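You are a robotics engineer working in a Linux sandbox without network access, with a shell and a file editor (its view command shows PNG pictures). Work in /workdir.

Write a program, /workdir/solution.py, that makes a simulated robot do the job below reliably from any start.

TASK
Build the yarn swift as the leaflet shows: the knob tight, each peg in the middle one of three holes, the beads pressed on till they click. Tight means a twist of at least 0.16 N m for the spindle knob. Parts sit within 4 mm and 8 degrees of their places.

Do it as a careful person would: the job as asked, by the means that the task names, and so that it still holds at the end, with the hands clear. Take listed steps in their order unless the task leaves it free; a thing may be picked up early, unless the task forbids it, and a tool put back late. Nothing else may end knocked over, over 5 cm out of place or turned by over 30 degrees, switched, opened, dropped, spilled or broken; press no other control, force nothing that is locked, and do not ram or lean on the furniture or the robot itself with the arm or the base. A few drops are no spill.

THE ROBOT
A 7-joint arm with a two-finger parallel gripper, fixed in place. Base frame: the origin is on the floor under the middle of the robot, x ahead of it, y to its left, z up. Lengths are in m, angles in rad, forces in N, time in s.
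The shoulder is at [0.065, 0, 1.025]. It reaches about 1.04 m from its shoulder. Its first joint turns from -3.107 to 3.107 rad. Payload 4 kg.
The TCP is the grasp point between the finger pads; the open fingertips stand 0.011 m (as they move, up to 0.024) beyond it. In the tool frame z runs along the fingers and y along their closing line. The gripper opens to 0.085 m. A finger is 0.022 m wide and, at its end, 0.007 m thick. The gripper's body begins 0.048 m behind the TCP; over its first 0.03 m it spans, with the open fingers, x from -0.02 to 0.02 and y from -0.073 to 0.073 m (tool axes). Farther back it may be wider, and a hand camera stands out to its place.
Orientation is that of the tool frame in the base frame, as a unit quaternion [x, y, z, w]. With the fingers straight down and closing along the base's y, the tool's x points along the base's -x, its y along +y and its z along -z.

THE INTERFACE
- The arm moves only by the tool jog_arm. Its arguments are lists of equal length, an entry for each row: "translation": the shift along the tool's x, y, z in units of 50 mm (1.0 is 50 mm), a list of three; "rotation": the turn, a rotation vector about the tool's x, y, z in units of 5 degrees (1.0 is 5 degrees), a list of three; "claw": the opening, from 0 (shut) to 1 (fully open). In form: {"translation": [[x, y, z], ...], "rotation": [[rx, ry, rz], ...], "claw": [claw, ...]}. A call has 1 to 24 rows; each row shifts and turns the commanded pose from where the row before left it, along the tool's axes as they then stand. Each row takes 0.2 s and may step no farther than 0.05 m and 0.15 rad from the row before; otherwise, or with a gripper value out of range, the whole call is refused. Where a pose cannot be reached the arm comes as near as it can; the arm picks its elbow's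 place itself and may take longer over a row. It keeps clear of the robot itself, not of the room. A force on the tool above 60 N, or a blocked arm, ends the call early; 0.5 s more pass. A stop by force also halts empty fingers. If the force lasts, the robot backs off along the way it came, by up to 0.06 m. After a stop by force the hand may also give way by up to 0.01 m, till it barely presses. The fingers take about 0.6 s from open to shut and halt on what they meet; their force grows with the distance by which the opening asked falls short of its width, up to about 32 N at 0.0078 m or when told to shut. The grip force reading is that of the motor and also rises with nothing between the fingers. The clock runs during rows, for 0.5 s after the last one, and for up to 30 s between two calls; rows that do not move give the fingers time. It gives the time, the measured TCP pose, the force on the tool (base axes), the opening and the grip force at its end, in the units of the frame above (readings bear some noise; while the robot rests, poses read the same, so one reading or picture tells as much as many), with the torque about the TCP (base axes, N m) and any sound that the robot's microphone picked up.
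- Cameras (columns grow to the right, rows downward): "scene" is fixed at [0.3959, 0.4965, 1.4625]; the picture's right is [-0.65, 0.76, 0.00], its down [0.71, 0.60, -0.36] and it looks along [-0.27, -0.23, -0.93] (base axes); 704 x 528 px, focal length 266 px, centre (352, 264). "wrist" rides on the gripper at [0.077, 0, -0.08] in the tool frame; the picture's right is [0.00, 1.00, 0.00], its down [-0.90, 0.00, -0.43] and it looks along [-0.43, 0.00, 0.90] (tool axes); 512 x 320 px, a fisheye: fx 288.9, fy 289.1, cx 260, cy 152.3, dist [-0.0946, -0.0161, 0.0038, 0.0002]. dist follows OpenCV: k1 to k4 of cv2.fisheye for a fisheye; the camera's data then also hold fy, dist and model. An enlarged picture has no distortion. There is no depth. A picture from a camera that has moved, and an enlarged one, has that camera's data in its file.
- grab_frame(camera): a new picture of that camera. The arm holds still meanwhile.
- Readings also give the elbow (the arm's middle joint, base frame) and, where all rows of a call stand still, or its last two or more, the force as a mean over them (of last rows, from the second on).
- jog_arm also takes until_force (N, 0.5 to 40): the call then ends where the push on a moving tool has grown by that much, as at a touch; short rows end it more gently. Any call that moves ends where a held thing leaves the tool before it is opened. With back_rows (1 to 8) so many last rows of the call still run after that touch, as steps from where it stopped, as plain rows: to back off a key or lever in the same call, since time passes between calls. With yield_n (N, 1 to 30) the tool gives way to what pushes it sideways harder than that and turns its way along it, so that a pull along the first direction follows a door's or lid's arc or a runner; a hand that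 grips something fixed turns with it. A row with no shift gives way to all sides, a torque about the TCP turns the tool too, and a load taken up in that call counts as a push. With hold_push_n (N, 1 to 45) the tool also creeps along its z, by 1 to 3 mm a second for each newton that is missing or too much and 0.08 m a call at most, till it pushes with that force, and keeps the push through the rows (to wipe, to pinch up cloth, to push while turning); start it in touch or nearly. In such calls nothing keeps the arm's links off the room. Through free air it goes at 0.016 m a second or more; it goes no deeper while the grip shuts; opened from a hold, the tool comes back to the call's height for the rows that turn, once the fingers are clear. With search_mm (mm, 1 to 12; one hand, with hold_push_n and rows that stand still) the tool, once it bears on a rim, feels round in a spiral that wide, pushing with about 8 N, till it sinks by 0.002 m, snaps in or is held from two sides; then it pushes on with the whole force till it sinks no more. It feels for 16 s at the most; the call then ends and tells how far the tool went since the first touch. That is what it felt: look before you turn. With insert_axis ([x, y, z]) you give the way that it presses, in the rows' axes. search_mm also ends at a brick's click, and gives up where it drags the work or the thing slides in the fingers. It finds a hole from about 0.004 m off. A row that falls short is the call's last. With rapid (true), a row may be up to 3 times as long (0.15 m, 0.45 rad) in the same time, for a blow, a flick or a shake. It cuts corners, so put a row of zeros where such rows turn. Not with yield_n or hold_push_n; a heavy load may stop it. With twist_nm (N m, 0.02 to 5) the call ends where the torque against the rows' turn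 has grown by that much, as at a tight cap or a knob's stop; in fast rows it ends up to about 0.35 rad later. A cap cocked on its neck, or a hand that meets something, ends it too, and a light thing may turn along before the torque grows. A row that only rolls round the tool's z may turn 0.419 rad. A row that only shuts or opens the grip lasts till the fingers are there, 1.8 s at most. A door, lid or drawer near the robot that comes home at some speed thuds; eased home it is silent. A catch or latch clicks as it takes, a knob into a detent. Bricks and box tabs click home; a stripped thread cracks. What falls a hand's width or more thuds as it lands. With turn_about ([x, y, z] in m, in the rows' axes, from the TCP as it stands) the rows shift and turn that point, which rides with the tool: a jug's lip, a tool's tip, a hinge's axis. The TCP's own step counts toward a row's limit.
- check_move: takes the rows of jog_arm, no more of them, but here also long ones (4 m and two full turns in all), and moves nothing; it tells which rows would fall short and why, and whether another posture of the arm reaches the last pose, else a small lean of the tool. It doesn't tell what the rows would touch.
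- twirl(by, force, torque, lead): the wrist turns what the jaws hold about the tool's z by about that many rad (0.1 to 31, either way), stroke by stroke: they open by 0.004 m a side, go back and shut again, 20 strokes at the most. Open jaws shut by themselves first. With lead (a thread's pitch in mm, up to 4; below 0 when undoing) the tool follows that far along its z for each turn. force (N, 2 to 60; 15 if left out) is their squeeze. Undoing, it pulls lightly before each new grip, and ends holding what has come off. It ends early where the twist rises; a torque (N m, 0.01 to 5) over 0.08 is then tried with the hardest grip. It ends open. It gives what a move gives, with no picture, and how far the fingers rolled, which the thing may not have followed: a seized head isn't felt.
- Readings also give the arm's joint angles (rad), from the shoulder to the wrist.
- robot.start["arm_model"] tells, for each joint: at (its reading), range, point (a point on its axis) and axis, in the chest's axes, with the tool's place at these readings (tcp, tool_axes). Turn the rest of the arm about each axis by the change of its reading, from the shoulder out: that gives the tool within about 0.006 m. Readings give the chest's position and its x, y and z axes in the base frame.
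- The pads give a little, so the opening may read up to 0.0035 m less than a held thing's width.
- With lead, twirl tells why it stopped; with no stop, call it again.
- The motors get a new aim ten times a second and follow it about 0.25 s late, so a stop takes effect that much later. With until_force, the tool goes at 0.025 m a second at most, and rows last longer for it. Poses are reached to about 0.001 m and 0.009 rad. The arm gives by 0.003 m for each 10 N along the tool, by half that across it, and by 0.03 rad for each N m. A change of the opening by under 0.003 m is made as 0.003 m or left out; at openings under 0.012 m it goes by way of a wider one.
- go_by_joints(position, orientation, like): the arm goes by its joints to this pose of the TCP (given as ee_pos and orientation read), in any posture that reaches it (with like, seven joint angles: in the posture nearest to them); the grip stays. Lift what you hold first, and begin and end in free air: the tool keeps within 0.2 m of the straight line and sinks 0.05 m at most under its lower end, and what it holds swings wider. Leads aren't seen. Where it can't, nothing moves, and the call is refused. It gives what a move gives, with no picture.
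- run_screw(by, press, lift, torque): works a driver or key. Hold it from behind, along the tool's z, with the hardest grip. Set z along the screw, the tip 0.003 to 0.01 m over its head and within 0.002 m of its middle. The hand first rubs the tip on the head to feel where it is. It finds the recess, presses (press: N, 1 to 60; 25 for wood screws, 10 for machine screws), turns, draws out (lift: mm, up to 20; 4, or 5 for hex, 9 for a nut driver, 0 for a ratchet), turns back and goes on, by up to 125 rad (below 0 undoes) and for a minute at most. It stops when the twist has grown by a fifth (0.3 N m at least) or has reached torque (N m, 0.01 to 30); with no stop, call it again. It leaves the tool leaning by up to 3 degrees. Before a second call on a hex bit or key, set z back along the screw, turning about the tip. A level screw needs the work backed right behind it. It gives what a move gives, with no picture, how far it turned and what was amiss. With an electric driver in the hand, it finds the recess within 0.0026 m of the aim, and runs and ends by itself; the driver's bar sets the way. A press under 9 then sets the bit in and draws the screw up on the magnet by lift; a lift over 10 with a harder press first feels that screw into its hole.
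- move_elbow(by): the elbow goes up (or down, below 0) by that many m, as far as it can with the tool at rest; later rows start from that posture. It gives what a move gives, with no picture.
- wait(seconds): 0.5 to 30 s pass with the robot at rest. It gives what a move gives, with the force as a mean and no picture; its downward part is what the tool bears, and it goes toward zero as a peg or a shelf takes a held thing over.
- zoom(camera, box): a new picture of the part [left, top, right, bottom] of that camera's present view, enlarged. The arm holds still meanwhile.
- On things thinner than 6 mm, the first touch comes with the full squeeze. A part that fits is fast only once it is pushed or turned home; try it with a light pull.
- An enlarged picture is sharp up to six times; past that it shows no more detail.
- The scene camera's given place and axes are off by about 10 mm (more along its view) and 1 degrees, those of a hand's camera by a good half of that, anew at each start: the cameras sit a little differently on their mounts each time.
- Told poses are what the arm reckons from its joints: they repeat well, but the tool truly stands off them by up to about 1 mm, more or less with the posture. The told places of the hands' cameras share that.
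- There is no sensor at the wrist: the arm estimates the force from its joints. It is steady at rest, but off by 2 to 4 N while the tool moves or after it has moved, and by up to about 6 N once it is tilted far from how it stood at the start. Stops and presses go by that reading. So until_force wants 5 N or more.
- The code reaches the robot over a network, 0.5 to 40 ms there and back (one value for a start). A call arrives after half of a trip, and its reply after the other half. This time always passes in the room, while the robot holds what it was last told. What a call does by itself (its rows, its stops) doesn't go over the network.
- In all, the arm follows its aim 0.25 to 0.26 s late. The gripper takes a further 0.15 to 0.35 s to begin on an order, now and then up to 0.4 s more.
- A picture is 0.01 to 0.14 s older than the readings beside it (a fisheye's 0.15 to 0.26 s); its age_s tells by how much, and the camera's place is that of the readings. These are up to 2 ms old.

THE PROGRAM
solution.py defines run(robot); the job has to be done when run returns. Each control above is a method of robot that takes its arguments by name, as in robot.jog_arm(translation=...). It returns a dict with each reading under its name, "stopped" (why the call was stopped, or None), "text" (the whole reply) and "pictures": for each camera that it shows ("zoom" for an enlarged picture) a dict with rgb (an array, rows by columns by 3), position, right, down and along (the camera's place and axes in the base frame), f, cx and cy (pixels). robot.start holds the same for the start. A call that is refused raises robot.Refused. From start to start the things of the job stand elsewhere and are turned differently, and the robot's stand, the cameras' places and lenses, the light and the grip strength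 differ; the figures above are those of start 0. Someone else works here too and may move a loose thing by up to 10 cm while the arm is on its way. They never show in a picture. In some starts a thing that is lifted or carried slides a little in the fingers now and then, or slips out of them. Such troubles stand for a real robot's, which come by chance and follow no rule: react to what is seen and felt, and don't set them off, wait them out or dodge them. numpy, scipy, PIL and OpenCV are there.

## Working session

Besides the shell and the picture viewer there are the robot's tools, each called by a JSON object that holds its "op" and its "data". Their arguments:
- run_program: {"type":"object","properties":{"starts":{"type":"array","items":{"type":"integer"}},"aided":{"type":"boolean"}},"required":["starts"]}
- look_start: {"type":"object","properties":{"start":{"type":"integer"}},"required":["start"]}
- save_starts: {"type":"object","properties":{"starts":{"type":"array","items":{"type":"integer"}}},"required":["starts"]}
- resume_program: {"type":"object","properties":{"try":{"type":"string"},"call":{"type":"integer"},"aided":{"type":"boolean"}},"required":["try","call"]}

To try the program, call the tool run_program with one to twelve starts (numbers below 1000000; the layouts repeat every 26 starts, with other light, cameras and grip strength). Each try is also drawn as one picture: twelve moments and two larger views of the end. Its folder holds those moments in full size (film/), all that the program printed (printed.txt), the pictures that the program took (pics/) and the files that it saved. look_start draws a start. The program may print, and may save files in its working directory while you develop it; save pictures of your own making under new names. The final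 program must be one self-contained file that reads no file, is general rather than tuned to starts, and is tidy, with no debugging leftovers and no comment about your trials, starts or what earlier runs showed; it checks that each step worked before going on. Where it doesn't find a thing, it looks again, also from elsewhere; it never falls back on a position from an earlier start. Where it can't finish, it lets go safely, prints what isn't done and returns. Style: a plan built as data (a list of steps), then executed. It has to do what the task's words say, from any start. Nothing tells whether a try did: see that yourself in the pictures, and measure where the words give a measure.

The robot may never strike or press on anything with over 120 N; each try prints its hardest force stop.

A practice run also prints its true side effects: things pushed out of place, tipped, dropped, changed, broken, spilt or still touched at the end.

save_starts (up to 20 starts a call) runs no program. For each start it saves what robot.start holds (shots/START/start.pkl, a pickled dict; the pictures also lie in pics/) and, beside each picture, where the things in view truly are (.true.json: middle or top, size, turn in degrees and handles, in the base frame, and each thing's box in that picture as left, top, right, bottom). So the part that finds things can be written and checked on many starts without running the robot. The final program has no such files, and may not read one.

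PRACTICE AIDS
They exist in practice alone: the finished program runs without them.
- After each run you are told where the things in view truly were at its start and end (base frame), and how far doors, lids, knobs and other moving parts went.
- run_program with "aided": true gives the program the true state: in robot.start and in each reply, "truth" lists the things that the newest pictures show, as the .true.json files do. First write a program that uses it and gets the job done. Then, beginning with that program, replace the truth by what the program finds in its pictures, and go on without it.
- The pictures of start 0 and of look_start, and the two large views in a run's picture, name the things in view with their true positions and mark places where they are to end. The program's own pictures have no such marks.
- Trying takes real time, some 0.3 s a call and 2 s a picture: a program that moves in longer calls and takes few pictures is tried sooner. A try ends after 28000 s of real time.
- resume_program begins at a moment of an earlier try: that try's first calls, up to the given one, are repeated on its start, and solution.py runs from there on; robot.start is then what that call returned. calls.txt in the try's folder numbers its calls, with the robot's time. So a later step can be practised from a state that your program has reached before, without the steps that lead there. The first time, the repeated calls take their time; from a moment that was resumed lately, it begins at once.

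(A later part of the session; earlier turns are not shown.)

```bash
            if PEG in self.missing() and chart.beneath(rack.pose.p):
                self.count_pegs(rack)

    def identify(self, blob):
        open_kinds = [kind for kind in KINDS if sum(thing.fitted for thing in self.of(kind)) < kind.count]
        trials = [(kind, pose) for kind in open_kinds for pose in guesses(kind, blob)]
        if trials:
            ends = blob.pose.out([(way * (blob.length - blob.breadth) / 2, 0, 0.01) for way in (-1, 1)])
            view = self.eye.look(ends, blob.breadth / 2 + 0.025)
            self.add(*max(((kind, sight(view, kind, pose, 0.016, self.solids())) for kind, pose in trials),
                          key=lambda trial: trial[1].quality))

    def count_pegs(self, rack):
        view = self.eye.look([rack.pose.p, rack.pose.p + 0.106 * UP], 0.05)
        for hole in rack.pose.out(RACK_HOLES):
            if all(norm(flat(peg.pose.p - hole)) > 0.02 for peg in self.of(PEG)):
                self.add(PEG, sight(view, PEG, Pose(hole), 0.004, self.solids()))

    def add(self, kind, match):
        if match.quality >= 0.5 and match.count >= 25:
            for earlier in self.loose(kind):
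                if kind.count == 1 or norm(earlier.pose.p - match.pose.p) < kind.size[1] * MM:
                    self.forget(earlier)
            self.things.append(Thing(kind, match.pose))


'''
s = s.replace('''    def cover(self, solids):''', '''    def beneath(self, point):
        """Whether the camera looks down steeply enough on this point."""
        return norm(flat(point - self.view.camera.p)) < 0.9 * (self.view.camera.p[2] - TABLE)

    def cover(self, solids):''')
s = s.replace('''    turns = np.arange(0, kind.period, 12 * DEG) if kind.period else [0]''', '''    turns = np.linspace(0, kind.period, int(kind.period / (11 * DEG)), endpoint=False) if kind.period else [0]''')
open('p4.py','w').write(s)
EOF
cat > p5.py <<'EOF'
# ---------------------------------------------------------------- planning

CRUISE = TABLE + 0.135      # nothing loose stands this high
FINGER_PLAY = 0.011         # the fingers open this much wider than a part
PEG_RADIUS = 0.140          # the middle one of an arm's three holes
ARM_HEIGHT = 0.062
ANY_LEAN = (25, 35, 15, 50)
SURVEY = [(0.44, 25, by) for by in (-45, -15, 15, 45)] + [(0.62, 40, by) for by in (45, 15, -15, -45)]
SECOND_LOOKS = [(0.56, 30, by) for by in (-60, -30, 0, 30, 60)] + [(0.38, 20, by) for by in (30, 0, -30)]
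CALIBRATION = [(0, 25, 0.28, (0, 0)), (0, 25, 0.15, (0, 0)), (0, 25, 0.17, (0.07, -0.02)),
               (0, 25, 0.17, (-0.07, -0.02)), (0, 42, 0.17, (0, 0)), (65, 20, 0.17, (0, 0)), (130, 8, 0.18, (0, 0)),
               (0, 3, 0.17, (0, 0.02)), (-65, 20, 0.17, (0, 0)), (-130, 8, 0.18, (0, 0))]


def grip(kind, lean):
    """The tool's pose in the frame of a part that it holds with the fingers leaning this much from its axis."""
    axes = attitude(0, lean)
    inset = min(PAD_HALF_WIDTH, 0.002 / max(np.tan(lean), 1e-3))
    deeper = kind.width / 2 - 7 if lean > 70 * DEG else 0
    corner = np.array([kind.grip[0] + deeper, 0, kind.grip[1]]) * MM - (inset, 0, 0)
    return Pose(corner - axes @ (-PAD_HALF_WIDTH, 0, fingertip(kind.width * MM)), axes)


def spun(pose, period):
    """The poses that look like this one."""
    if pose.tilt > 0.5:
        return [pose]
    if not period:
        pose, period = upright(pose.p, bearing(pose.p)), 15 * DEG
    return [pose @ upright(np.zeros(3), by) for by in np.arange(round(2 * np.pi / period)) * period]


def awkwardness(tools, clearance):
    """A cost for working in these poses with this much room; infinite where it can't be done."""
    if clearance < 0.002 or twist(tools[0]) > 136 * DEG or any(overreach(tool) > 0 for tool in tools):
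        return np.inf
    return (twist(tools[0]) / (60 * DEG)) ** 2 + (max(0.0, 0.014 - clearance) / 0.004) ** 2


@dataclass(frozen=True)
class Pick:
    cost: float
    part: Pose          # the part's pose, turned so that its y axis lies along the closing line
    tool: Pose
    way_out: np.ndarray


def plan_pick(thing, leans, solids, extra=lambda tool, hold: 0.0):
    """The handiest way to take a thing, or None. extra(tool, hold) adds to the cost."""
    kind = thing.kind
    balls = hand_balls(kind.width * MM + FINGER_PLAY)
    solids = [s for s in solids if s.distance(thing.pose.p) < 0.35]
    carried = np.column_stack([Thing(kind, Pose(np.zeros(3))).surface(), np.zeros(len(thing.surface()))])
    picks = []
    for rank, lean in enumerate(np.array(leans if thing.pose.tilt < 0.5 else [75]) * DEG):
        hold = grip(kind, lean).inverse()
        for part in spun(thing.pose, kind.period):
            tool = part @ hold.inverse()
            for way_out in [0.06 * UP] + [-0.09 * tool.R[:, 2]] * (30 * DEG < lean < 70 * DEG):
                shifts = [k * way_out for k in (0, 0.25, 0.5, 0.75, 1)] + [way_out + k * UP for k in (0.03, 0.06, 0.1)]
                tools = [tool + shift for shift in shifts]
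                if np.isfinite(awkwardness(tools[:5], 1.0)):
                    above = [s for s in solids if s.pose.p[2] > thing.top[2]]
                    clearance = min(room(solids, tools, balls).min(),
                                    room(above, [part + shift for shift in shifts], carried).min())
                    cost = 0.7 * rank + (way_out[2] != 0.06) + awkwardness(tools[:5], clearance) + extra(tool, hold)
                    picks.append(Pick(cost, part, tool, way_out))
    return min((pick for pick in picks if np.isfinite(pick.cost)), key=lambda pick: pick.cost, default=None)


def plan_seat(kind, hold, seat, rise, solids):
    """The handiest turn of a part that is lowered by rise into seat, and its cost."""
    balls = hand_balls(kind.width * MM + FINGER_PLAY)
    solids = [s for s in solids if s.distance(seat.p) < 0.35]
    options = []
    for part in spun(seat, kind.period if kind is not KNOB else 0):
        tools = [(part + k * rise * UP) @ hold.inverse() for k in (0, 0.5, 1)]
        if np.isfinite(awkwardness(tools, 1.0)):
            options.append((awkwardness(tools, room(solids, tools, balls).min()), part))
    return min(options, key=lambda option: option[0], default=(np.inf, None))


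def swift_at(cross):
    """The things of a finished swift whose pale arm has this yaw."""
    ends = [cross.p + PEG_RADIUS * heading(cross.yaw + k * np.pi / 2) for k in range(4)]
    return ([Thing(BASE, cross)]
            + [Thing(DARK_ARM, upright(cross.p + ARM_HEIGHT * UP, cross.yaw + by)) for by in (0, np.pi / 2)]
            + [Thing(kind, Pose(end + z * UP)) for end in ends for kind, z in ((PEG, 0.068), (DISC, 0.084), (BEAD, 0.16))])


def plan_swift(scene):
    """Where the swift is to stand and how its cross is to lie: within reach and clear of what stays."""
    base, small = scene.of(BASE)[0], scene.loose(BEARING, WASHER, COLLAR, KNOB, DISC, BEAD)
    lasting = scene.solids(base, *small)
    tall = scene.solids(base, *small, *scene.loose(PALE_ARM, DARK_ARM))
    shifts = [np.zeros(3)] + [far * heading(k * np.pi / 8) for far in (0.015, 0.03, 0.043, 0.07) for k in range(16)]
    options = []
    for shift in shifts:
        spot = base.pose.p + shift
        rim = spot + 0.076 * heading(np.arange(24) * np.pi / 12) + 0.004 * UP
        if shift.any() and distance_to(lasting, rim).min() < 0.006:
            continue
        cost = 3 * shift.any() + 30 * norm(shift) + 20 * (norm(shift) > 0.05)
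        cost += sum(norm(thing.pose.p - spot) < 0.105 for thing in small) * shift.any()
        cost += 3000 * overreach(upright(spot + 0.112 * UP) @ grip(KNOB, 0))
        for yaw in bearing(spot) - np.arange(0, 90, 5) * DEG:
            cross = upright(spot, yaw)
            clearance = distance_to(tall, np.vstack([arm.surface() for arm in swift_at(cross)[1:3]])).min()
            beside = np.abs(cross.into(np.array([thing.pose.p for thing in small]))[:, :2])
            covered = ((beside.min(1) < 0.055) & (beside.max(1) < 0.24)).sum()
            options.append((cost + covered + (max(0.0, 0.04 - clearance) / 0.008) ** 2
                            + 3 * (wrap(yaw - bearing(spot) + np.pi / 4)) ** 2, cross))
    return min(options, key=lambda option: option[0])[1]


def plan_spot(scene, thing, solids):
    """The nearest free place on the table where a thing is easy to take again."""
    spots = GRID[::8, ::8][shrunk(grown(scene.table, 0.004), 0.06)[::8, ::8]]
    spots = spots[(radius(spots) > 0.42) & (radius(spots) < 0.68)]
    gaps = np.minimum(distance_to(solids, spots), distance_to(solids, spots + 0.07 * UP) - 0.03)
    costs = norm(spots - thing.pose.p) + 20 * np.maximum(0, thing.kind.size[0] / 2 * MM + 0.04 - gaps)
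    if not len(spots) or gaps[costs.argmin()] < thing.kind.size[0] / 2 * MM + 0.012:
        raise Trouble("there is no free place on the table")
    return upright(at_height(spots[costs.argmin()], TABLE), thing.pose.yaw)


def plan_route(hand, goal, balls, solids):
    """A clear way for the tool: straight there if that is short, else up, round the shoulder and down."""
    start = hand.pose
    ends = room(solids, [start, goal], balls)
    lowest = [(tool.out(balls[:, :3])[:, 2] - balls[:, 3]).min() for tool in (start, goal)]
    if min(lowest) > CRUISE or norm(flat(goal.p - start.p)) < 0.08:
        path = swing(start, goal, hand.last_joint)
        if room(solids, path, balls).min() > np.clip(ends.min() - 0.002, 0.004, 0.015):
            return path
    level = max(tool.p[2] + max(0.0, CRUISE - low) for tool, low in zip((start, goal), lowest))
    routes = []
    for farthest in (1.0, 0.68, 0.58, 0.48):
        for z in level + np.arange(5) * 0.03:
            a, b = (within_reach(Pose(at_height(tool.p, z), tool.R), farthest) for tool in (start, goal))
            rise, fall = (highest_above(tool, z) for tool in (start, goal))
            legs = (straight(start, rise, 0.015) + straight(rise, a), swing(a, b, hand.last_joint),
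                    straight(b, fall) + straight(fall, goal, 0.015))
            needs = (np.clip(ends[0] - 0.002, -0.01, 0.005), 0.02, np.clip(ends[1] - 0.002, -0.01, 0.005))
            spare = min(room(solids, leg, balls).min() - need for leg, need in zip(legs, needs))
            routes.append((spare, sum(legs, [])))
            if spare > 0:
                return routes[-1][1]
    spare, route = max(routes, key=lambda option: option[0])
    if spare < -0.006:
        raise Trouble("there is no clear way")
    return route


def highest_above(tool, z):
    """The pose raised toward this height as far as the arm reaches."""
    while z > tool.p[2] and stretch(Pose(at_height(tool.p, z), tool.R)) > WRIST_REACH[1] + 0.008:
        z -= 0.005
    return Pose(at_height(tool.p, z), tool.R)


EOF
cat > p6.py <<'EOF'
# ---------------------------------------------------------------- the work

ATTEMPTS = 8
KNOB_TWIST = 0.3            # N m; well over the 0.16 that count as tight
HARDEST_PRESS = 42.0        # N


@dataclass(frozen=True)
class Step:
    title: str
    action: Callable
    kind: Kind = None
    depth: float = 0.0      # mm that the part goes down from where it meets its spindle, hole or peg
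    end: int = None         # the end of the cross, counted round from the pale arm's; None for the spindle
    finish: Callable = None


class Builder:
    """Carries out the steps of the plan."""

    def __init__(self, robot):
        self.robot = robot
        self.hand = Hand(robot)
        self.eye = Eye(self.hand)
        self.scene = Scene(self.eye)
        self.table_bearing = bearing(self.hand.pose.p)
        self.cross = None       # the pose of the swift, with x along the pale arm
        self.pegs = {}          # the fitted pegs by their ends of the cross
        self.hold = None        # the held part's pose in the tool's frame
        self.tried = []         # the attitudes of this step's earlier grips

    def carry_out(self, step):
        self.tried = []
        for attempt in range(1, ATTEMPTS + 1):
            try:
                return step.action(self, step)
            except Trouble as trouble:
                if isinstance(trouble, Lost) or attempt == ATTEMPTS:
                    raise
                print(f"{step.title}: {trouble}; trying again")
                if self.scene.held and not self.hand.holding:
                    self.scene.forget(self.scene.held)
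                    self.scene.held = None
                    self.hand.rest(2)

    # Moving about

    @property
    def part(self):
        """The pose of the held part."""
        return self.hand.pose @ self.hold

    def balls(self):
        balls = hand_balls(max(self.hand.width, self.hand.opening))
        if not self.scene.held:
            return balls
        points = Thing(self.scene.held.kind, self.hold).surface()
        return np.vstack([balls, np.column_stack([points, np.zeros(len(points))])])

    def travel(self, goal):
        if not self.hand.follow(plan_route(self.hand, goal, self.balls(), self.scene.solids())):
            self.hand.shift(0.02 * UP, 0.005)
            raise Trouble("the hand met something on its way")
        if norm(self.hand.pose.p - goal.p) > 0.008 or norm(turn_between(self.hand.pose.R, goal.R)) > 0.05:
            self.hand.settle(goal, within=3 * MM)

    def look_from(self, distance, lean, angle, charting=False):
        """Looks down on the table from this distance from the shoulder."""
        self.hand.opening = FULL_OPENING
        camera = at_height(SHOULDER + distance * heading(angle), TABLE + 0.38)
        self.travel(within_reach(self.eye.tool_for(camera, angle, lean * DEG, 0)))
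        self.scene.notice(charting)

    def look_over(self, point):
        distance = np.clip(radius(point) - 0.02, 0.36, 0.66)
        self.look_from(distance, np.interp(radius(point), (0.5, 0.85), (25, 45)), bearing(point))

    # Getting ready

    def find_table(self, step):
        picture = self.robot.start["pictures"]["scene"]
        chart = Map(View(picture, told_pose(picture)), reach=1.2)
        points = chart.points[chart.bare & (np.abs(radius(chart.points) - 0.6) < 0.25)]
        if len(points):
            self.table_bearing = bearing(points.mean(0))

    def survey(self):
        self.scene = Scene(self.eye)
        way = 1 if bearing(self.hand.pose.p) < self.table_bearing else -1
        for distance, lean, by in SURVEY:
            self.look_from(distance, lean, self.table_bearing + way * by * DEG, charting=True)

    def search(self, found):
        """Looks from one place after the other till found() holds."""
        for distance, lean, by in SECOND_LOOKS + SURVEY:
            if found():
                return True
            self.look_from(distance, lean, self.table_bearing + by * DEG)
        return found()

    def calibrate(self, step):
        """Finds how the camera really sits, by viewing a disc from all round."""
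        self.survey()
        if not self.search(lambda: self.scene.of(DISC)):
            raise Lost("no disc is to be seen")
        solids, balls = self.scene.solids(), hand_balls(FULL_OPENING)

        def stands(disc):
            tools = [self.eye.tool_for(disc.top, bearing(disc.top) + by * DEG, lean * DEG, distance, aside)
                     for by, lean, distance, aside in CALIBRATION]
            return [tool for tool, free in zip(tools, room(solids, tools, balls)) if free > 0.022 and not overreach(tool)]

        disc = max(self.scene.of(DISC), key=lambda disc: len(stands(disc)) - abs(radius(disc.top) - 0.58))
        sightings = []
        for tool in stands(disc):
            self.travel(tool)
            view = self.eye.look(disc.top, 0.045)
            match = view.match(DISC, disc.pose, 0.025, give=(5, 5, 8, 0, 0, 0))
            if match.quality > 0.6:
                sightings.append((view.camera, Thing(DISC, match.pose).top))
        if len(sightings) < 6:
            raise Trouble("too few views of the disc")
        self.eye.calibrate(sightings)

    def find_parts(self, step):
        self.survey()
        if not self.search(lambda: not self.scene.missing()):
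            raise Lost("not found: " + ", ".join(kind.name for kind in self.scene.missing()))

    def make_room(self, step):
        """Sets the base within reach and takes away the parts over which the cross would stand."""
        if self.scene.held:
            self.put_aside()
        self.cross = plan_swift(self.scene)
        base = self.find(BASE)
        moved = norm(self.cross.p - base.pose.p) > 0.008
        for thing in self.scene.loose(BEARING, WASHER, COLLAR, KNOB, DISC, BEAD):
            crowded = moved and norm(thing.pose.p - self.cross.p) < 0.088 + thing.kind.size[0] / 2 * MM
            later = swift_at(self.cross)[:{BEARING: 1, WASHER: 1, COLLAR: 3, KNOB: 3}.get(thing.kind)]
            pick = plan_pick(thing, thing.kind.leans[:2], self.scene.solids(thing, base) + solids_of(later))
            if crowded or pick is None or pick.cost > 4 or pick.way_out[:2].any():
                self.take(thing, ANY_LEAN)
                self.put_aside()
        if moved:
            self.take(base, BASE.leans)
            self.put_down(self.cross)

    # Taking and putting down

    def find(self, kind):
        """A loose thing of this kind; if none is known, looks under the hand and then all over the table."""
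        if not self.scene.loose(kind):
            self.look_over(self.hand.pose.p)
            if not self.search(lambda: self.scene.loose(kind)):
                raise Lost(f"the {kind.name} is nowhere to be seen")
        return min(self.scene.loose(kind), key=lambda thing: radius(thing.pose.p))

    def take(self, thing, leans, use=lambda hold: 0.0):
        """Picks a thing up. use(hold) is the cost of what is to be done with it in that hold."""
        kind, hand = thing.kind, self.hand

        def plan():
            def extra(tool, hold):
                return use(hold) + 2 * sum(norm(turn_between(tool.R, axes)) < 0.3 for axes in self.tried)

            pick = plan_pick(thing, leans, self.scene.solids(thing, *self.scene.of(RACK)[:kind is PEG]), extra)
            if pick is None:
                raise Trouble(f"the fingers can't get at the {kind.name}")
            return pick

        hand.opening = FULL_OPENING
        pick = plan()
        yaw, lean = yaw_and_lean(pick.tool.R)
        self.travel(within_reach(self.eye.tool_for(at_height(thing.pose.p, TABLE), yaw, max(lean, 15 * DEG), 0.32)))
        self.scene.notice()
        if thing not in self.scene.things:
            raise Trouble(f"the {kind.name} has been moved")
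        pick = plan()
        self.tried.append(pick.tool.R)
        hand.set_opening(kind.width * MM + FINGER_PLAY)
        self.travel(pick.tool + pick.way_out)
        view = self.eye.look([thing.pose.p, thing.top], min(0.11, kind.size[0] / 2 * MM + 0.02))
        match = sight(view, kind, thing.pose, 0.014, self.scene.solids(thing))
        if match.quality < 0.4:
            self.scene.forget(thing)
            raise Trouble(f"the {kind.name} isn't where it was")
        change = match.pose @ thing.pose.inverse()
        thing.pose, tool, part = match.pose, change @ pick.tool, change @ pick.part
        hand.settle(tool + 0.7 * pick.way_out, within=1.2 * MM)
        reached = self.approach(tool)
        if reached:
            hand.settle(tool, within=0.8 * MM)
            hand.set_opening(0)
        if not reached or abs(hand.width - kind.width * MM) > 0.003:
            hand.set_opening(kind.width * MM + FINGER_PLAY)
            hand.line(tool + pick.way_out, 0.008)
            raise Trouble(f"the fingers missed the {kind.name}")
        self.scene.held, self.hold, hand.holding = thing, hand.pose.inverse() @ part, hand.width
        self.hold = self.hold + (0, -self.hold.p[1], 0)
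        hand.shift(pick.way_out * (1 if pick.way_out[:2].any() else 0.55), 0.006)

    def approach(self, tool):
        """Goes to this pose with care; False if something is in the way."""
        for _ in range(3):
            before = self.hand.pose.p
            if self.hand.line(tool, 0.004, until_force=9) or norm(self.hand.pose.p - tool.p) < 2.5 * MM:
                return True
            if norm(self.hand.pose.p - before) < 2 * MM:
                break
        return False

    def lower(self, seat, beyond=0.001, stride=0.012):
        """Lowers the held part till it bears or is a little beyond seat. Gives its height over seat."""
        hand, unloaded, stalls = self.hand, self.hand.force[2], 0
        for _ in range(30):
            gap = self.part.p[2] - seat.p[2]
            if gap < 0.7 * MM - beyond or stalls == 2 or hand.force[2] > unloaded + 8:
                break
            hand.line((seat + max(gap - stride, -beyond) * UP) @ self.hold.inverse(), 0.002, until_force=7)
            stalls = stalls + 1 if self.part.p[2] - seat.p[2] > gap - 1.0 * MM else 0
        return self.part.p[2] - seat.p[2]

    def let_go(self, pose, clear_of):
        """Releases the held part, which then has this pose, and lifts the fingers over this height."""
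        thing, self.scene.held = self.scene.held, None
        thing.pose = pose
        self.hand.set_opening(thing.kind.width * MM + FINGER_PLAY)
        rise = max(0.05, max(clear_of, thing.top[2]) + 0.04 - self.hand.pose.p[2])
        self.hand.line(highest_above(self.hand.pose, self.hand.pose.p[2] + rise), 0.008)
        return thing

    def put_down(self, place):
        kind = self.scene.held.kind
        seat = plan_seat(kind, self.hold, place, 0.035, self.scene.solids())[1]
        if seat is None:
            raise Trouble(f"the {kind.name} can't be put down there")
        self.travel((seat + 0.033 * UP) @ self.hold.inverse())
        self.lower(seat, beyond=0.002, stride=0.035)
        self.let_go(Pose(at_height(self.part.p, TABLE), seat.R), TABLE)

    def put_aside(self):
        self.scene.held.pose = self.part
        later = solids_of(swift_at(self.cross)) if self.cross else []
        self.put_down(plan_spot(self.scene, self.scene.held, self.scene.solids() + later))

    # Fitting

    def carrier(self, step):
        """The thing that takes this step's part, and where the part first meets it, in that thing's frame."""
        if step.end is None:
            return self.scene.of(BASE)[0], BASE.size[2] * MM * UP
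        if step.kind is not PEG:
            return self.pegs[step.end], PEG.size[2] * MM * UP
        arm = self.scene.of((PALE_ARM, DARK_ARM)[step.end % 2])[0]
        holes = [np.array([way * PEG_RADIUS, 0, arm.kind.size[2] * MM]) for way in (-1, 1)]
        return arm, max(holes, key=lambda hole: arm.pose.R @ hole @ heading(self.cross.yaw + step.end * np.pi / 2))

    def seat(self, step, hold):
        """The part's pose when it is home, turned to suit this hold, and the cost of getting it there."""
        carrier, mouth = self.carrier(step)
        seat = upright(carrier.pose.out(mouth) - step.depth * MM * UP, self.cross.yaw + (step.kind is DARK_ARM) * np.pi / 2)
        beside = [thing for thing in self.scene.things if thing is carrier or thing.fitted and
                  (thing.kind.period == np.pi or norm(flat(thing.pose.p - seat.p)) < 0.02)]
        return plan_seat(step.kind, hold, seat, step.depth * MM + 0.004, self.scene.solids(*beside))

    def fetch(self, step):
        if self.scene.held and (self.scene.held.kind is not step.kind or self.seat(step, self.hold)[1] is None):
            self.put_aside()
        if self.scene.held:
            return
        if not self.scene.of(BASE):
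            self.find(BASE)
        thing, costs = self.find(step.kind), {}

        def use(hold):
            if hold.p.tobytes() not in costs:
                costs[hold.p.tobytes()] = self.seat(step, hold)[0]
            return costs[hold.p.tobytes()]

        if step.kind is KNOB and not plan_pick(thing, KNOB.leans, self.scene.solids(thing)):
            self.take(thing, ANY_LEAN)
            self.put_aside()
        self.take(thing, step.kind.leans, use)

    def measure_hold(self, view):
        """Finds how the part sits in the fingers, where it may have slid or tipped."""
        kind, part = self.scene.held.kind, self.part
        give = (5, 2, 3, 1, 1 if kind in (BEAD, KNOB) else 5, 8 if kind is KNOB else 2 * (kind.period > 0))
        best = view.match(kind, part, 0.006, give=give, axes=part.R)
        pinch = Pose(self.hand.pose.out([0, 0, fingertip(self.hand.width) - 0.006]), part.R)
        for tip, drop in ((0, 0), (0, 6), (12, 0), (-12, 0), (25, 0), (-25, 0)):
            if best.quality > 0.6:
                break
            start = pinch @ Pose(-drop * MM * UP, turn([0, tip * DEG, 0])) @ pinch.inverse() @ part
            match = view.match(kind, start, 0.014, give=give, axes=part.R)
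            best = match if match.quality > best.quality + 0.08 else best
        if best.quality < 0.35:
            self.put_aside()
            raise Trouble(f"the {kind.name} doesn't sit well in the fingers")
        self.hold = self.hand.pose.inverse() @ best.pose

    def move_swift(self, change):
        """Takes note that the base, with all that is on it, has made this move."""
        for thing in self.scene.things:
            if thing.fitted:
                thing.pose = change @ thing.pose
        self.cross = change @ self.cross

    def measure_swift(self, view, carrier):
        """Finds a fitted thing again, and with it the rest. False if it doesn't show where it was."""
        hiding = self.scene.solids(carrier) + (Thing(self.scene.held.kind, self.part).solids() if self.scene.held else [])
        turns = carrier.kind.period > 0
        give = (3, 3, 0, 1, 1, 0) if carrier.kind is PEG else (5, 5, 0, 0, 0, 4 * turns)
        match = view.match(carrier.kind, carrier.pose, 0.012, hiding, give=give)
        if match.quality < 0.4:
            return False
        if carrier.kind is BASE:
            self.move_swift(Pose(match.pose.p - carrier.pose.p))
        elif turns:
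            self.move_swift(match.pose @ carrier.pose.inverse())
        carrier.pose = match.pose
        return True

    def aim(self, step):
        """Sees the held part and its place in one picture, and sets the part just over it. Gives its seat."""
        kind = step.kind
        carrier, mouth = self.carrier(step)
        seat = self.seat(step, self.hold)[1]
        target = carrier.pose.out(mouth) + 0.008 * heading(np.arange(8) * np.pi / 4)
        aside = 0.03 + kind.size[1] / 2 * MM
        stands = []
        for rank, way in enumerate([-seat.R[:, 0], seat.R[:, 1], -seat.R[:, 1], seat.R[:, 0]]):
            part = seat + ((step.depth + 20) * MM * UP + aside * way)
            tool = part @ self.hold.inverse()
            shown = self.eye.foresee(tool).shows(target, others=Thing(kind, part).solids()).mean()
            clearance = room(self.scene.solids(), [tool], self.balls())[0]
            stands.append((0.1 * rank - 2 * shown + 200 * overreach(tool) + 200 * max(0, 0.012 - clearance), tool))
        self.travel(min(stands, key=lambda stand: stand[0])[1])
        ends = [self.part.p, self.part.out(kind.size[2] * MM * UP)]
        view = self.eye.look([carrier.pose.out(mouth), *ends], 0.07 if step.end is None else 0.04)
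        self.measure_hold(view)
        if not self.measure_swift(view, carrier) or (
                kind is DARK_ARM and not self.measure_swift(view, self.scene.of(PALE_ARM)[0])):
            self.find_swift()
            raise Trouble("the swift isn't where it was")
        if kind is DARK_ARM:
            self.measure_swift(view, carrier)
        turned = wrap(self.cross.yaw - seat.yaw, np.pi / 2) if kind.period == np.pi else 0
        seat = upright(carrier.pose.out(mouth) - step.depth * MM * UP, seat.yaw + turned)
        over = (seat + (step.depth + 4) * MM * UP) @ self.hold.inverse()
        self.hand.line(over + 0.008 * UP, 0.012)
        self.hand.settle(over, self.hold.p)
        return seat

    def find_swift(self):
        raise Lost("swift")

    def feel_in(self):
        """Lets the held part feel round on the rim on which it bears."""
        down = self.hand.pose.R.T @ -UP
        self.hand.follow([], still=4, hold_push_n=8, search_mm=2.5, insert_axis=down.tolist())

    def insert(self, step, seat, beyond=0.001, home=0.004):
        """Lowers the part till it is within home of its seat."""
        gap = self.lower(seat, beyond)
        if gap > home:
            self.feel_in()
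            gap = self.lower(Pose(at_height(self.part.p, seat.p[2]), seat.R), beyond)
        if gap > home:
            self.hand.shift(((step.depth + 8) * MM - gap) * UP, 0.004)
            raise Trouble(f"the {step.kind.name} doesn't go on")

    def ease_off(self, unloaded):
        for _ in range(12):
            if self.hand.force[2] < unloaded + 3:
                break
            self.hand.shift(np.clip((self.hand.force[2] - unloaded) * 0.3, 1.5, 5) * MM * UP, 0.002, still=1)

    def rest_on(self, step, seat):
        self.insert(step, seat)

    def push_in(self, step, seat):
        unloaded = self.hand.force[2]
        self.insert(step, seat, beyond=0.007, home=0.002)
        self.ease_off(unloaded)

    def click_on(self, step, seat):
        hand, unloaded = self.hand, self.hand.force[2]
        hand.heard = ""
        self.insert(step, seat, beyond=0.006, home=0.001)
        while not hand.heard and hand.force[2] < unloaded + HARDEST_PRESS and self.part.p[2] > seat.p[2] - 0.02:
            if not hand.shift(-1.5 * MM * UP, still=2):
                break
        self.ease_off(unloaded)
        if not hand.heard:
            raise Trouble("the bead doesn't click")

    def screw_on(self, step, seat):
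        self.insert(step, seat, home=0.0095)
        self.hand.holding = 0.0
        for _ in range(7):
            self.hand.note(self.robot.twirl(by=20, force=15, torque=KNOB_TWIST, lead=1.0))
            if "twist" in (self.hand.reply["stopped"] or ""):
                return
        raise Trouble("the knob doesn't get tight")

    def fit(self, step):
        self.fetch(step)
        seat = self.aim(step)
        step.finish(self, step, seat)
        thing = self.let_go(seat, seat.p[2] + step.depth * MM)
        self.scene.of(BASE)[0].fitted = True
        self.check(thing)
        thing.fitted = True
        if step.kind is PEG:
            self.pegs[step.end] = thing

    def check(self, thing):
        """Sees that a part which was just let go sits in its place."""
        kind = thing.kind
        view = self.eye.look([thing.pose.p, thing.top], min(0.1, kind.size[0] / 2 * MM + 0.02))
        give = (3, 3, 5, 1, 1, 8 * (kind.period > 0))
        match = view.match(kind, thing.pose, 0.005, self.scene.solids(thing), give=give,
                           yaws=np.array([0, 12, -12] if kind is KNOB else [0]) * DEG)
        if match.quality < 0.3 or abs(match.pose.p[2] - thing.pose.p[2]) > 0.007:
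            self.scene.forget(thing)
            raise Trouble(f"the {kind.name} isn't in its place")
        if kind is PALE_ARM:
            self.cross = upright(self.cross.p, self.cross.yaw + wrap(match.pose.yaw - thing.pose.yaw))
            thing.pose = upright(thing.pose.p, match.pose.yaw)

    def withdraw(self, step=None):
        """Puts down what the fingers hold and takes the hand up and away from the work."""
        if self.scene.held and self.hand.holding:
            self.put_aside()
        self.scene.held = None
        away = at_height(SHOULDER + 0.42 * heading(self.table_bearing), TABLE + 0.32)
        self.travel(Pose(away, attitude(self.table_bearing, 10 * DEG)))


def solids_of(things):
    return [solid for thing in things for solid in thing.solids()]


def fitting(title, kind, depth, finish, end=None):
    return Step(title, Builder.fit, kind, depth, end, finish)


PLAN = [
    Step("find the table", Builder.find_table),
    Step("calibrate the hand camera", Builder.calibrate),
    Step("find the parts", Builder.find_parts),
    Step("make room round the base", Builder.make_room),
    fitting("ball bearing on the spindle", BEARING, 66, Builder.rest_on),
    fitting("thrust washer on the bearing", WASHER, 55, Builder.rest_on),
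    fitting("pale arm, notch up", PALE_ARM, 46, Builder.rest_on),
    fitting("dark arm across it, notch down", DARK_ARM, 46, Builder.rest_on),
    fitting("brass collar on the arms", COLLAR, 24, Builder.rest_on),
    fitting("knob, screwed tight", KNOB, 11.5, Builder.screw_on),
    *[fitting(f"peg {end + 1} in its middle hole", PEG, 16.5, Builder.push_in, end) for end in range(4)],
    *[fitting(f"disc {end + 1} over its peg", DISC, 84.5, Builder.rest_on, end) for end in range(4)],
    *[fitting(f"bead {end + 1}, clicked on", BEAD, 9, Builder.click_on, end) for end in range(4)],
    Step("hand clear", Builder.withdraw),
]


def run(robot):
    builder = Builder(robot)
    for number, step in enumerate(PLAN):
        try:
            builder.carry_out(step)
        except (Trouble, robot.Refused) as trouble:
            print(f"Stopped at '{step.title}': {trouble}.")
            print("Not done: " + "; ".join(later.title for later in PLAN[number:-1]) + ".")
            try:
                builder.withdraw()
            except (Trouble, robot.Refused):
                builder.hand.set_opening(builder.hand.width + FINGER_PLAY)
            return
    print("The yarn swift is built.")
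EOF
sed -i 's/^def radius(p):/def radius(p):/' p3.py
cat > t11.py <<'EOF'
# offline planning check on the surveyed layouts
from lib import *
import time
S = load('p1','p2','p3','p4','p5','p6'); from sol import *
K = {k.name: k for k in KINDS}; K['swift base'] = BASE
def world(s):
    d, views, truth = survey(S, s); sc = Scene(None)
    for v in views:
        c = Map(v); sc.table[c.window] |= c.bare; sc.paper_edge = np.vstack([sc.paper_edge, c.paper_edge()])
    sc.leaflet = leaflet_solids(sc.paper_edge)
    for t in truth: sc.things.append(Thing(K[t['name']], upright(at_height(t['centre'], t['foot_top_z'][0]), t['yaw']*DEG)))
    P = sc.of(PEG); sc.things.append(Thing(RACK, upright(at_height(np.mean([p.pose.p for p in P],0), TABLE), P[0].pose.yaw)))
    for v in views:
        c = Map(v)
        for b in c.blobs(sc.solids()):
            if red(b.colour) and c.beneath(b.pose.p) and all(norm(b.pose.p - t.pose.p) > .035 for t in sc.of(BEAD)): sc.things.append(Thing(BEAD, b.pose))
    return sc
if __name__ == '__main__':
  ims = []
  for s in map(int, sys.argv[1:]):
    sc = world(s); t0 = time.time(); cross = plan_swift(sc); base = sc.of(BASE)[0]
    print(s, 'r %.3f' % radius(base.pose.p), 'shift', (cross.p - base.pose.p)[:2]/MM, 'yaw %.0f' % ((cross.yaw - bearing(cross.p))/DEG), 'leaf %.0f' % (distance_to(sc.leaflet, np.vstack([a.surface() for a in swift_at(cross)[1:3]])).min()/MM), '%.1fs' % (time.time()-t0), end=' ')
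    im = np.zeros((*sc.table.shape,3),np.uint8); im[sc.table]=(70,100,160)
    px = lambda P: np.round((P - GRID[0,0])[:, :2]/CELL).astype(np.int32)
    for thing in sc.loose(BEARING, WASHER, COLLAR, KNOB, DISC, BEAD, PEG, PALE_ARM, DARK_ARM):
        later = swift_at(cross)[:{BEARING: 1, WASHER: 1, COLLAR: 3, KNOB: 3, PALE_ARM: 1, DARK_ARM: 1}.get(thing.kind)]
        pick = plan_pick(thing, thing.kind.leans[:2], sc.solids(thing, base, *sc.of(RACK)[:thing.kind is PEG]) + solids_of(later))
        bad = pick is None or pick.cost > 4 or pick.way_out[:2].any()
        if bad:
            print(thing.kind.name.split()[-1], pick and round(pick.cost,1), end='; ')
            if thing.kind.period != np.pi and thing.kind is not PEG:
                p = plan_spot(sc, thing, sc.solids(thing) + solids_of(swift_at(cross))); a, b = px(np.array([thing.pose.p, p.p])); cv2.arrowedLine(im, a.tolist(), b.tolist(), (255,60,60), 2); thing.pose = p
    print('%.1fs' % (time.time()-t0))
    for so in sc.solids() + solids_of(swift_at(cross)):
        P = so.surface(); P = P[P[:,2] > TABLE-.012]; cv2.polylines(im, [cv2.convexHull(px(P))], True, (255,200,0), 1)
    ims.append(im[400:960, 400:960][::-1])
  mont(ims, '../tmp/m.png', 5, 340)
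EOF
python3 t11.py 0 1 2 3 4 5 6 7 8 9 10 11 12
```

```text
0 r 0.583 shift [0. 0.] yaw -55 leaf 61 1.3s Traceback (most recent call last):
  File "/workdir/dev/t11.py", line 27, in <module>
    pick = plan_pick(thing, thing.kind.leans[:2], sc.solids(thing, base, *sc.of(RACK)[:thing.kind is PEG]) + solids_of(later))
  File "sol", line 958, in plan_pick
TypeError: can't multiply sequence by non-int of type 'numpy.bool'
```

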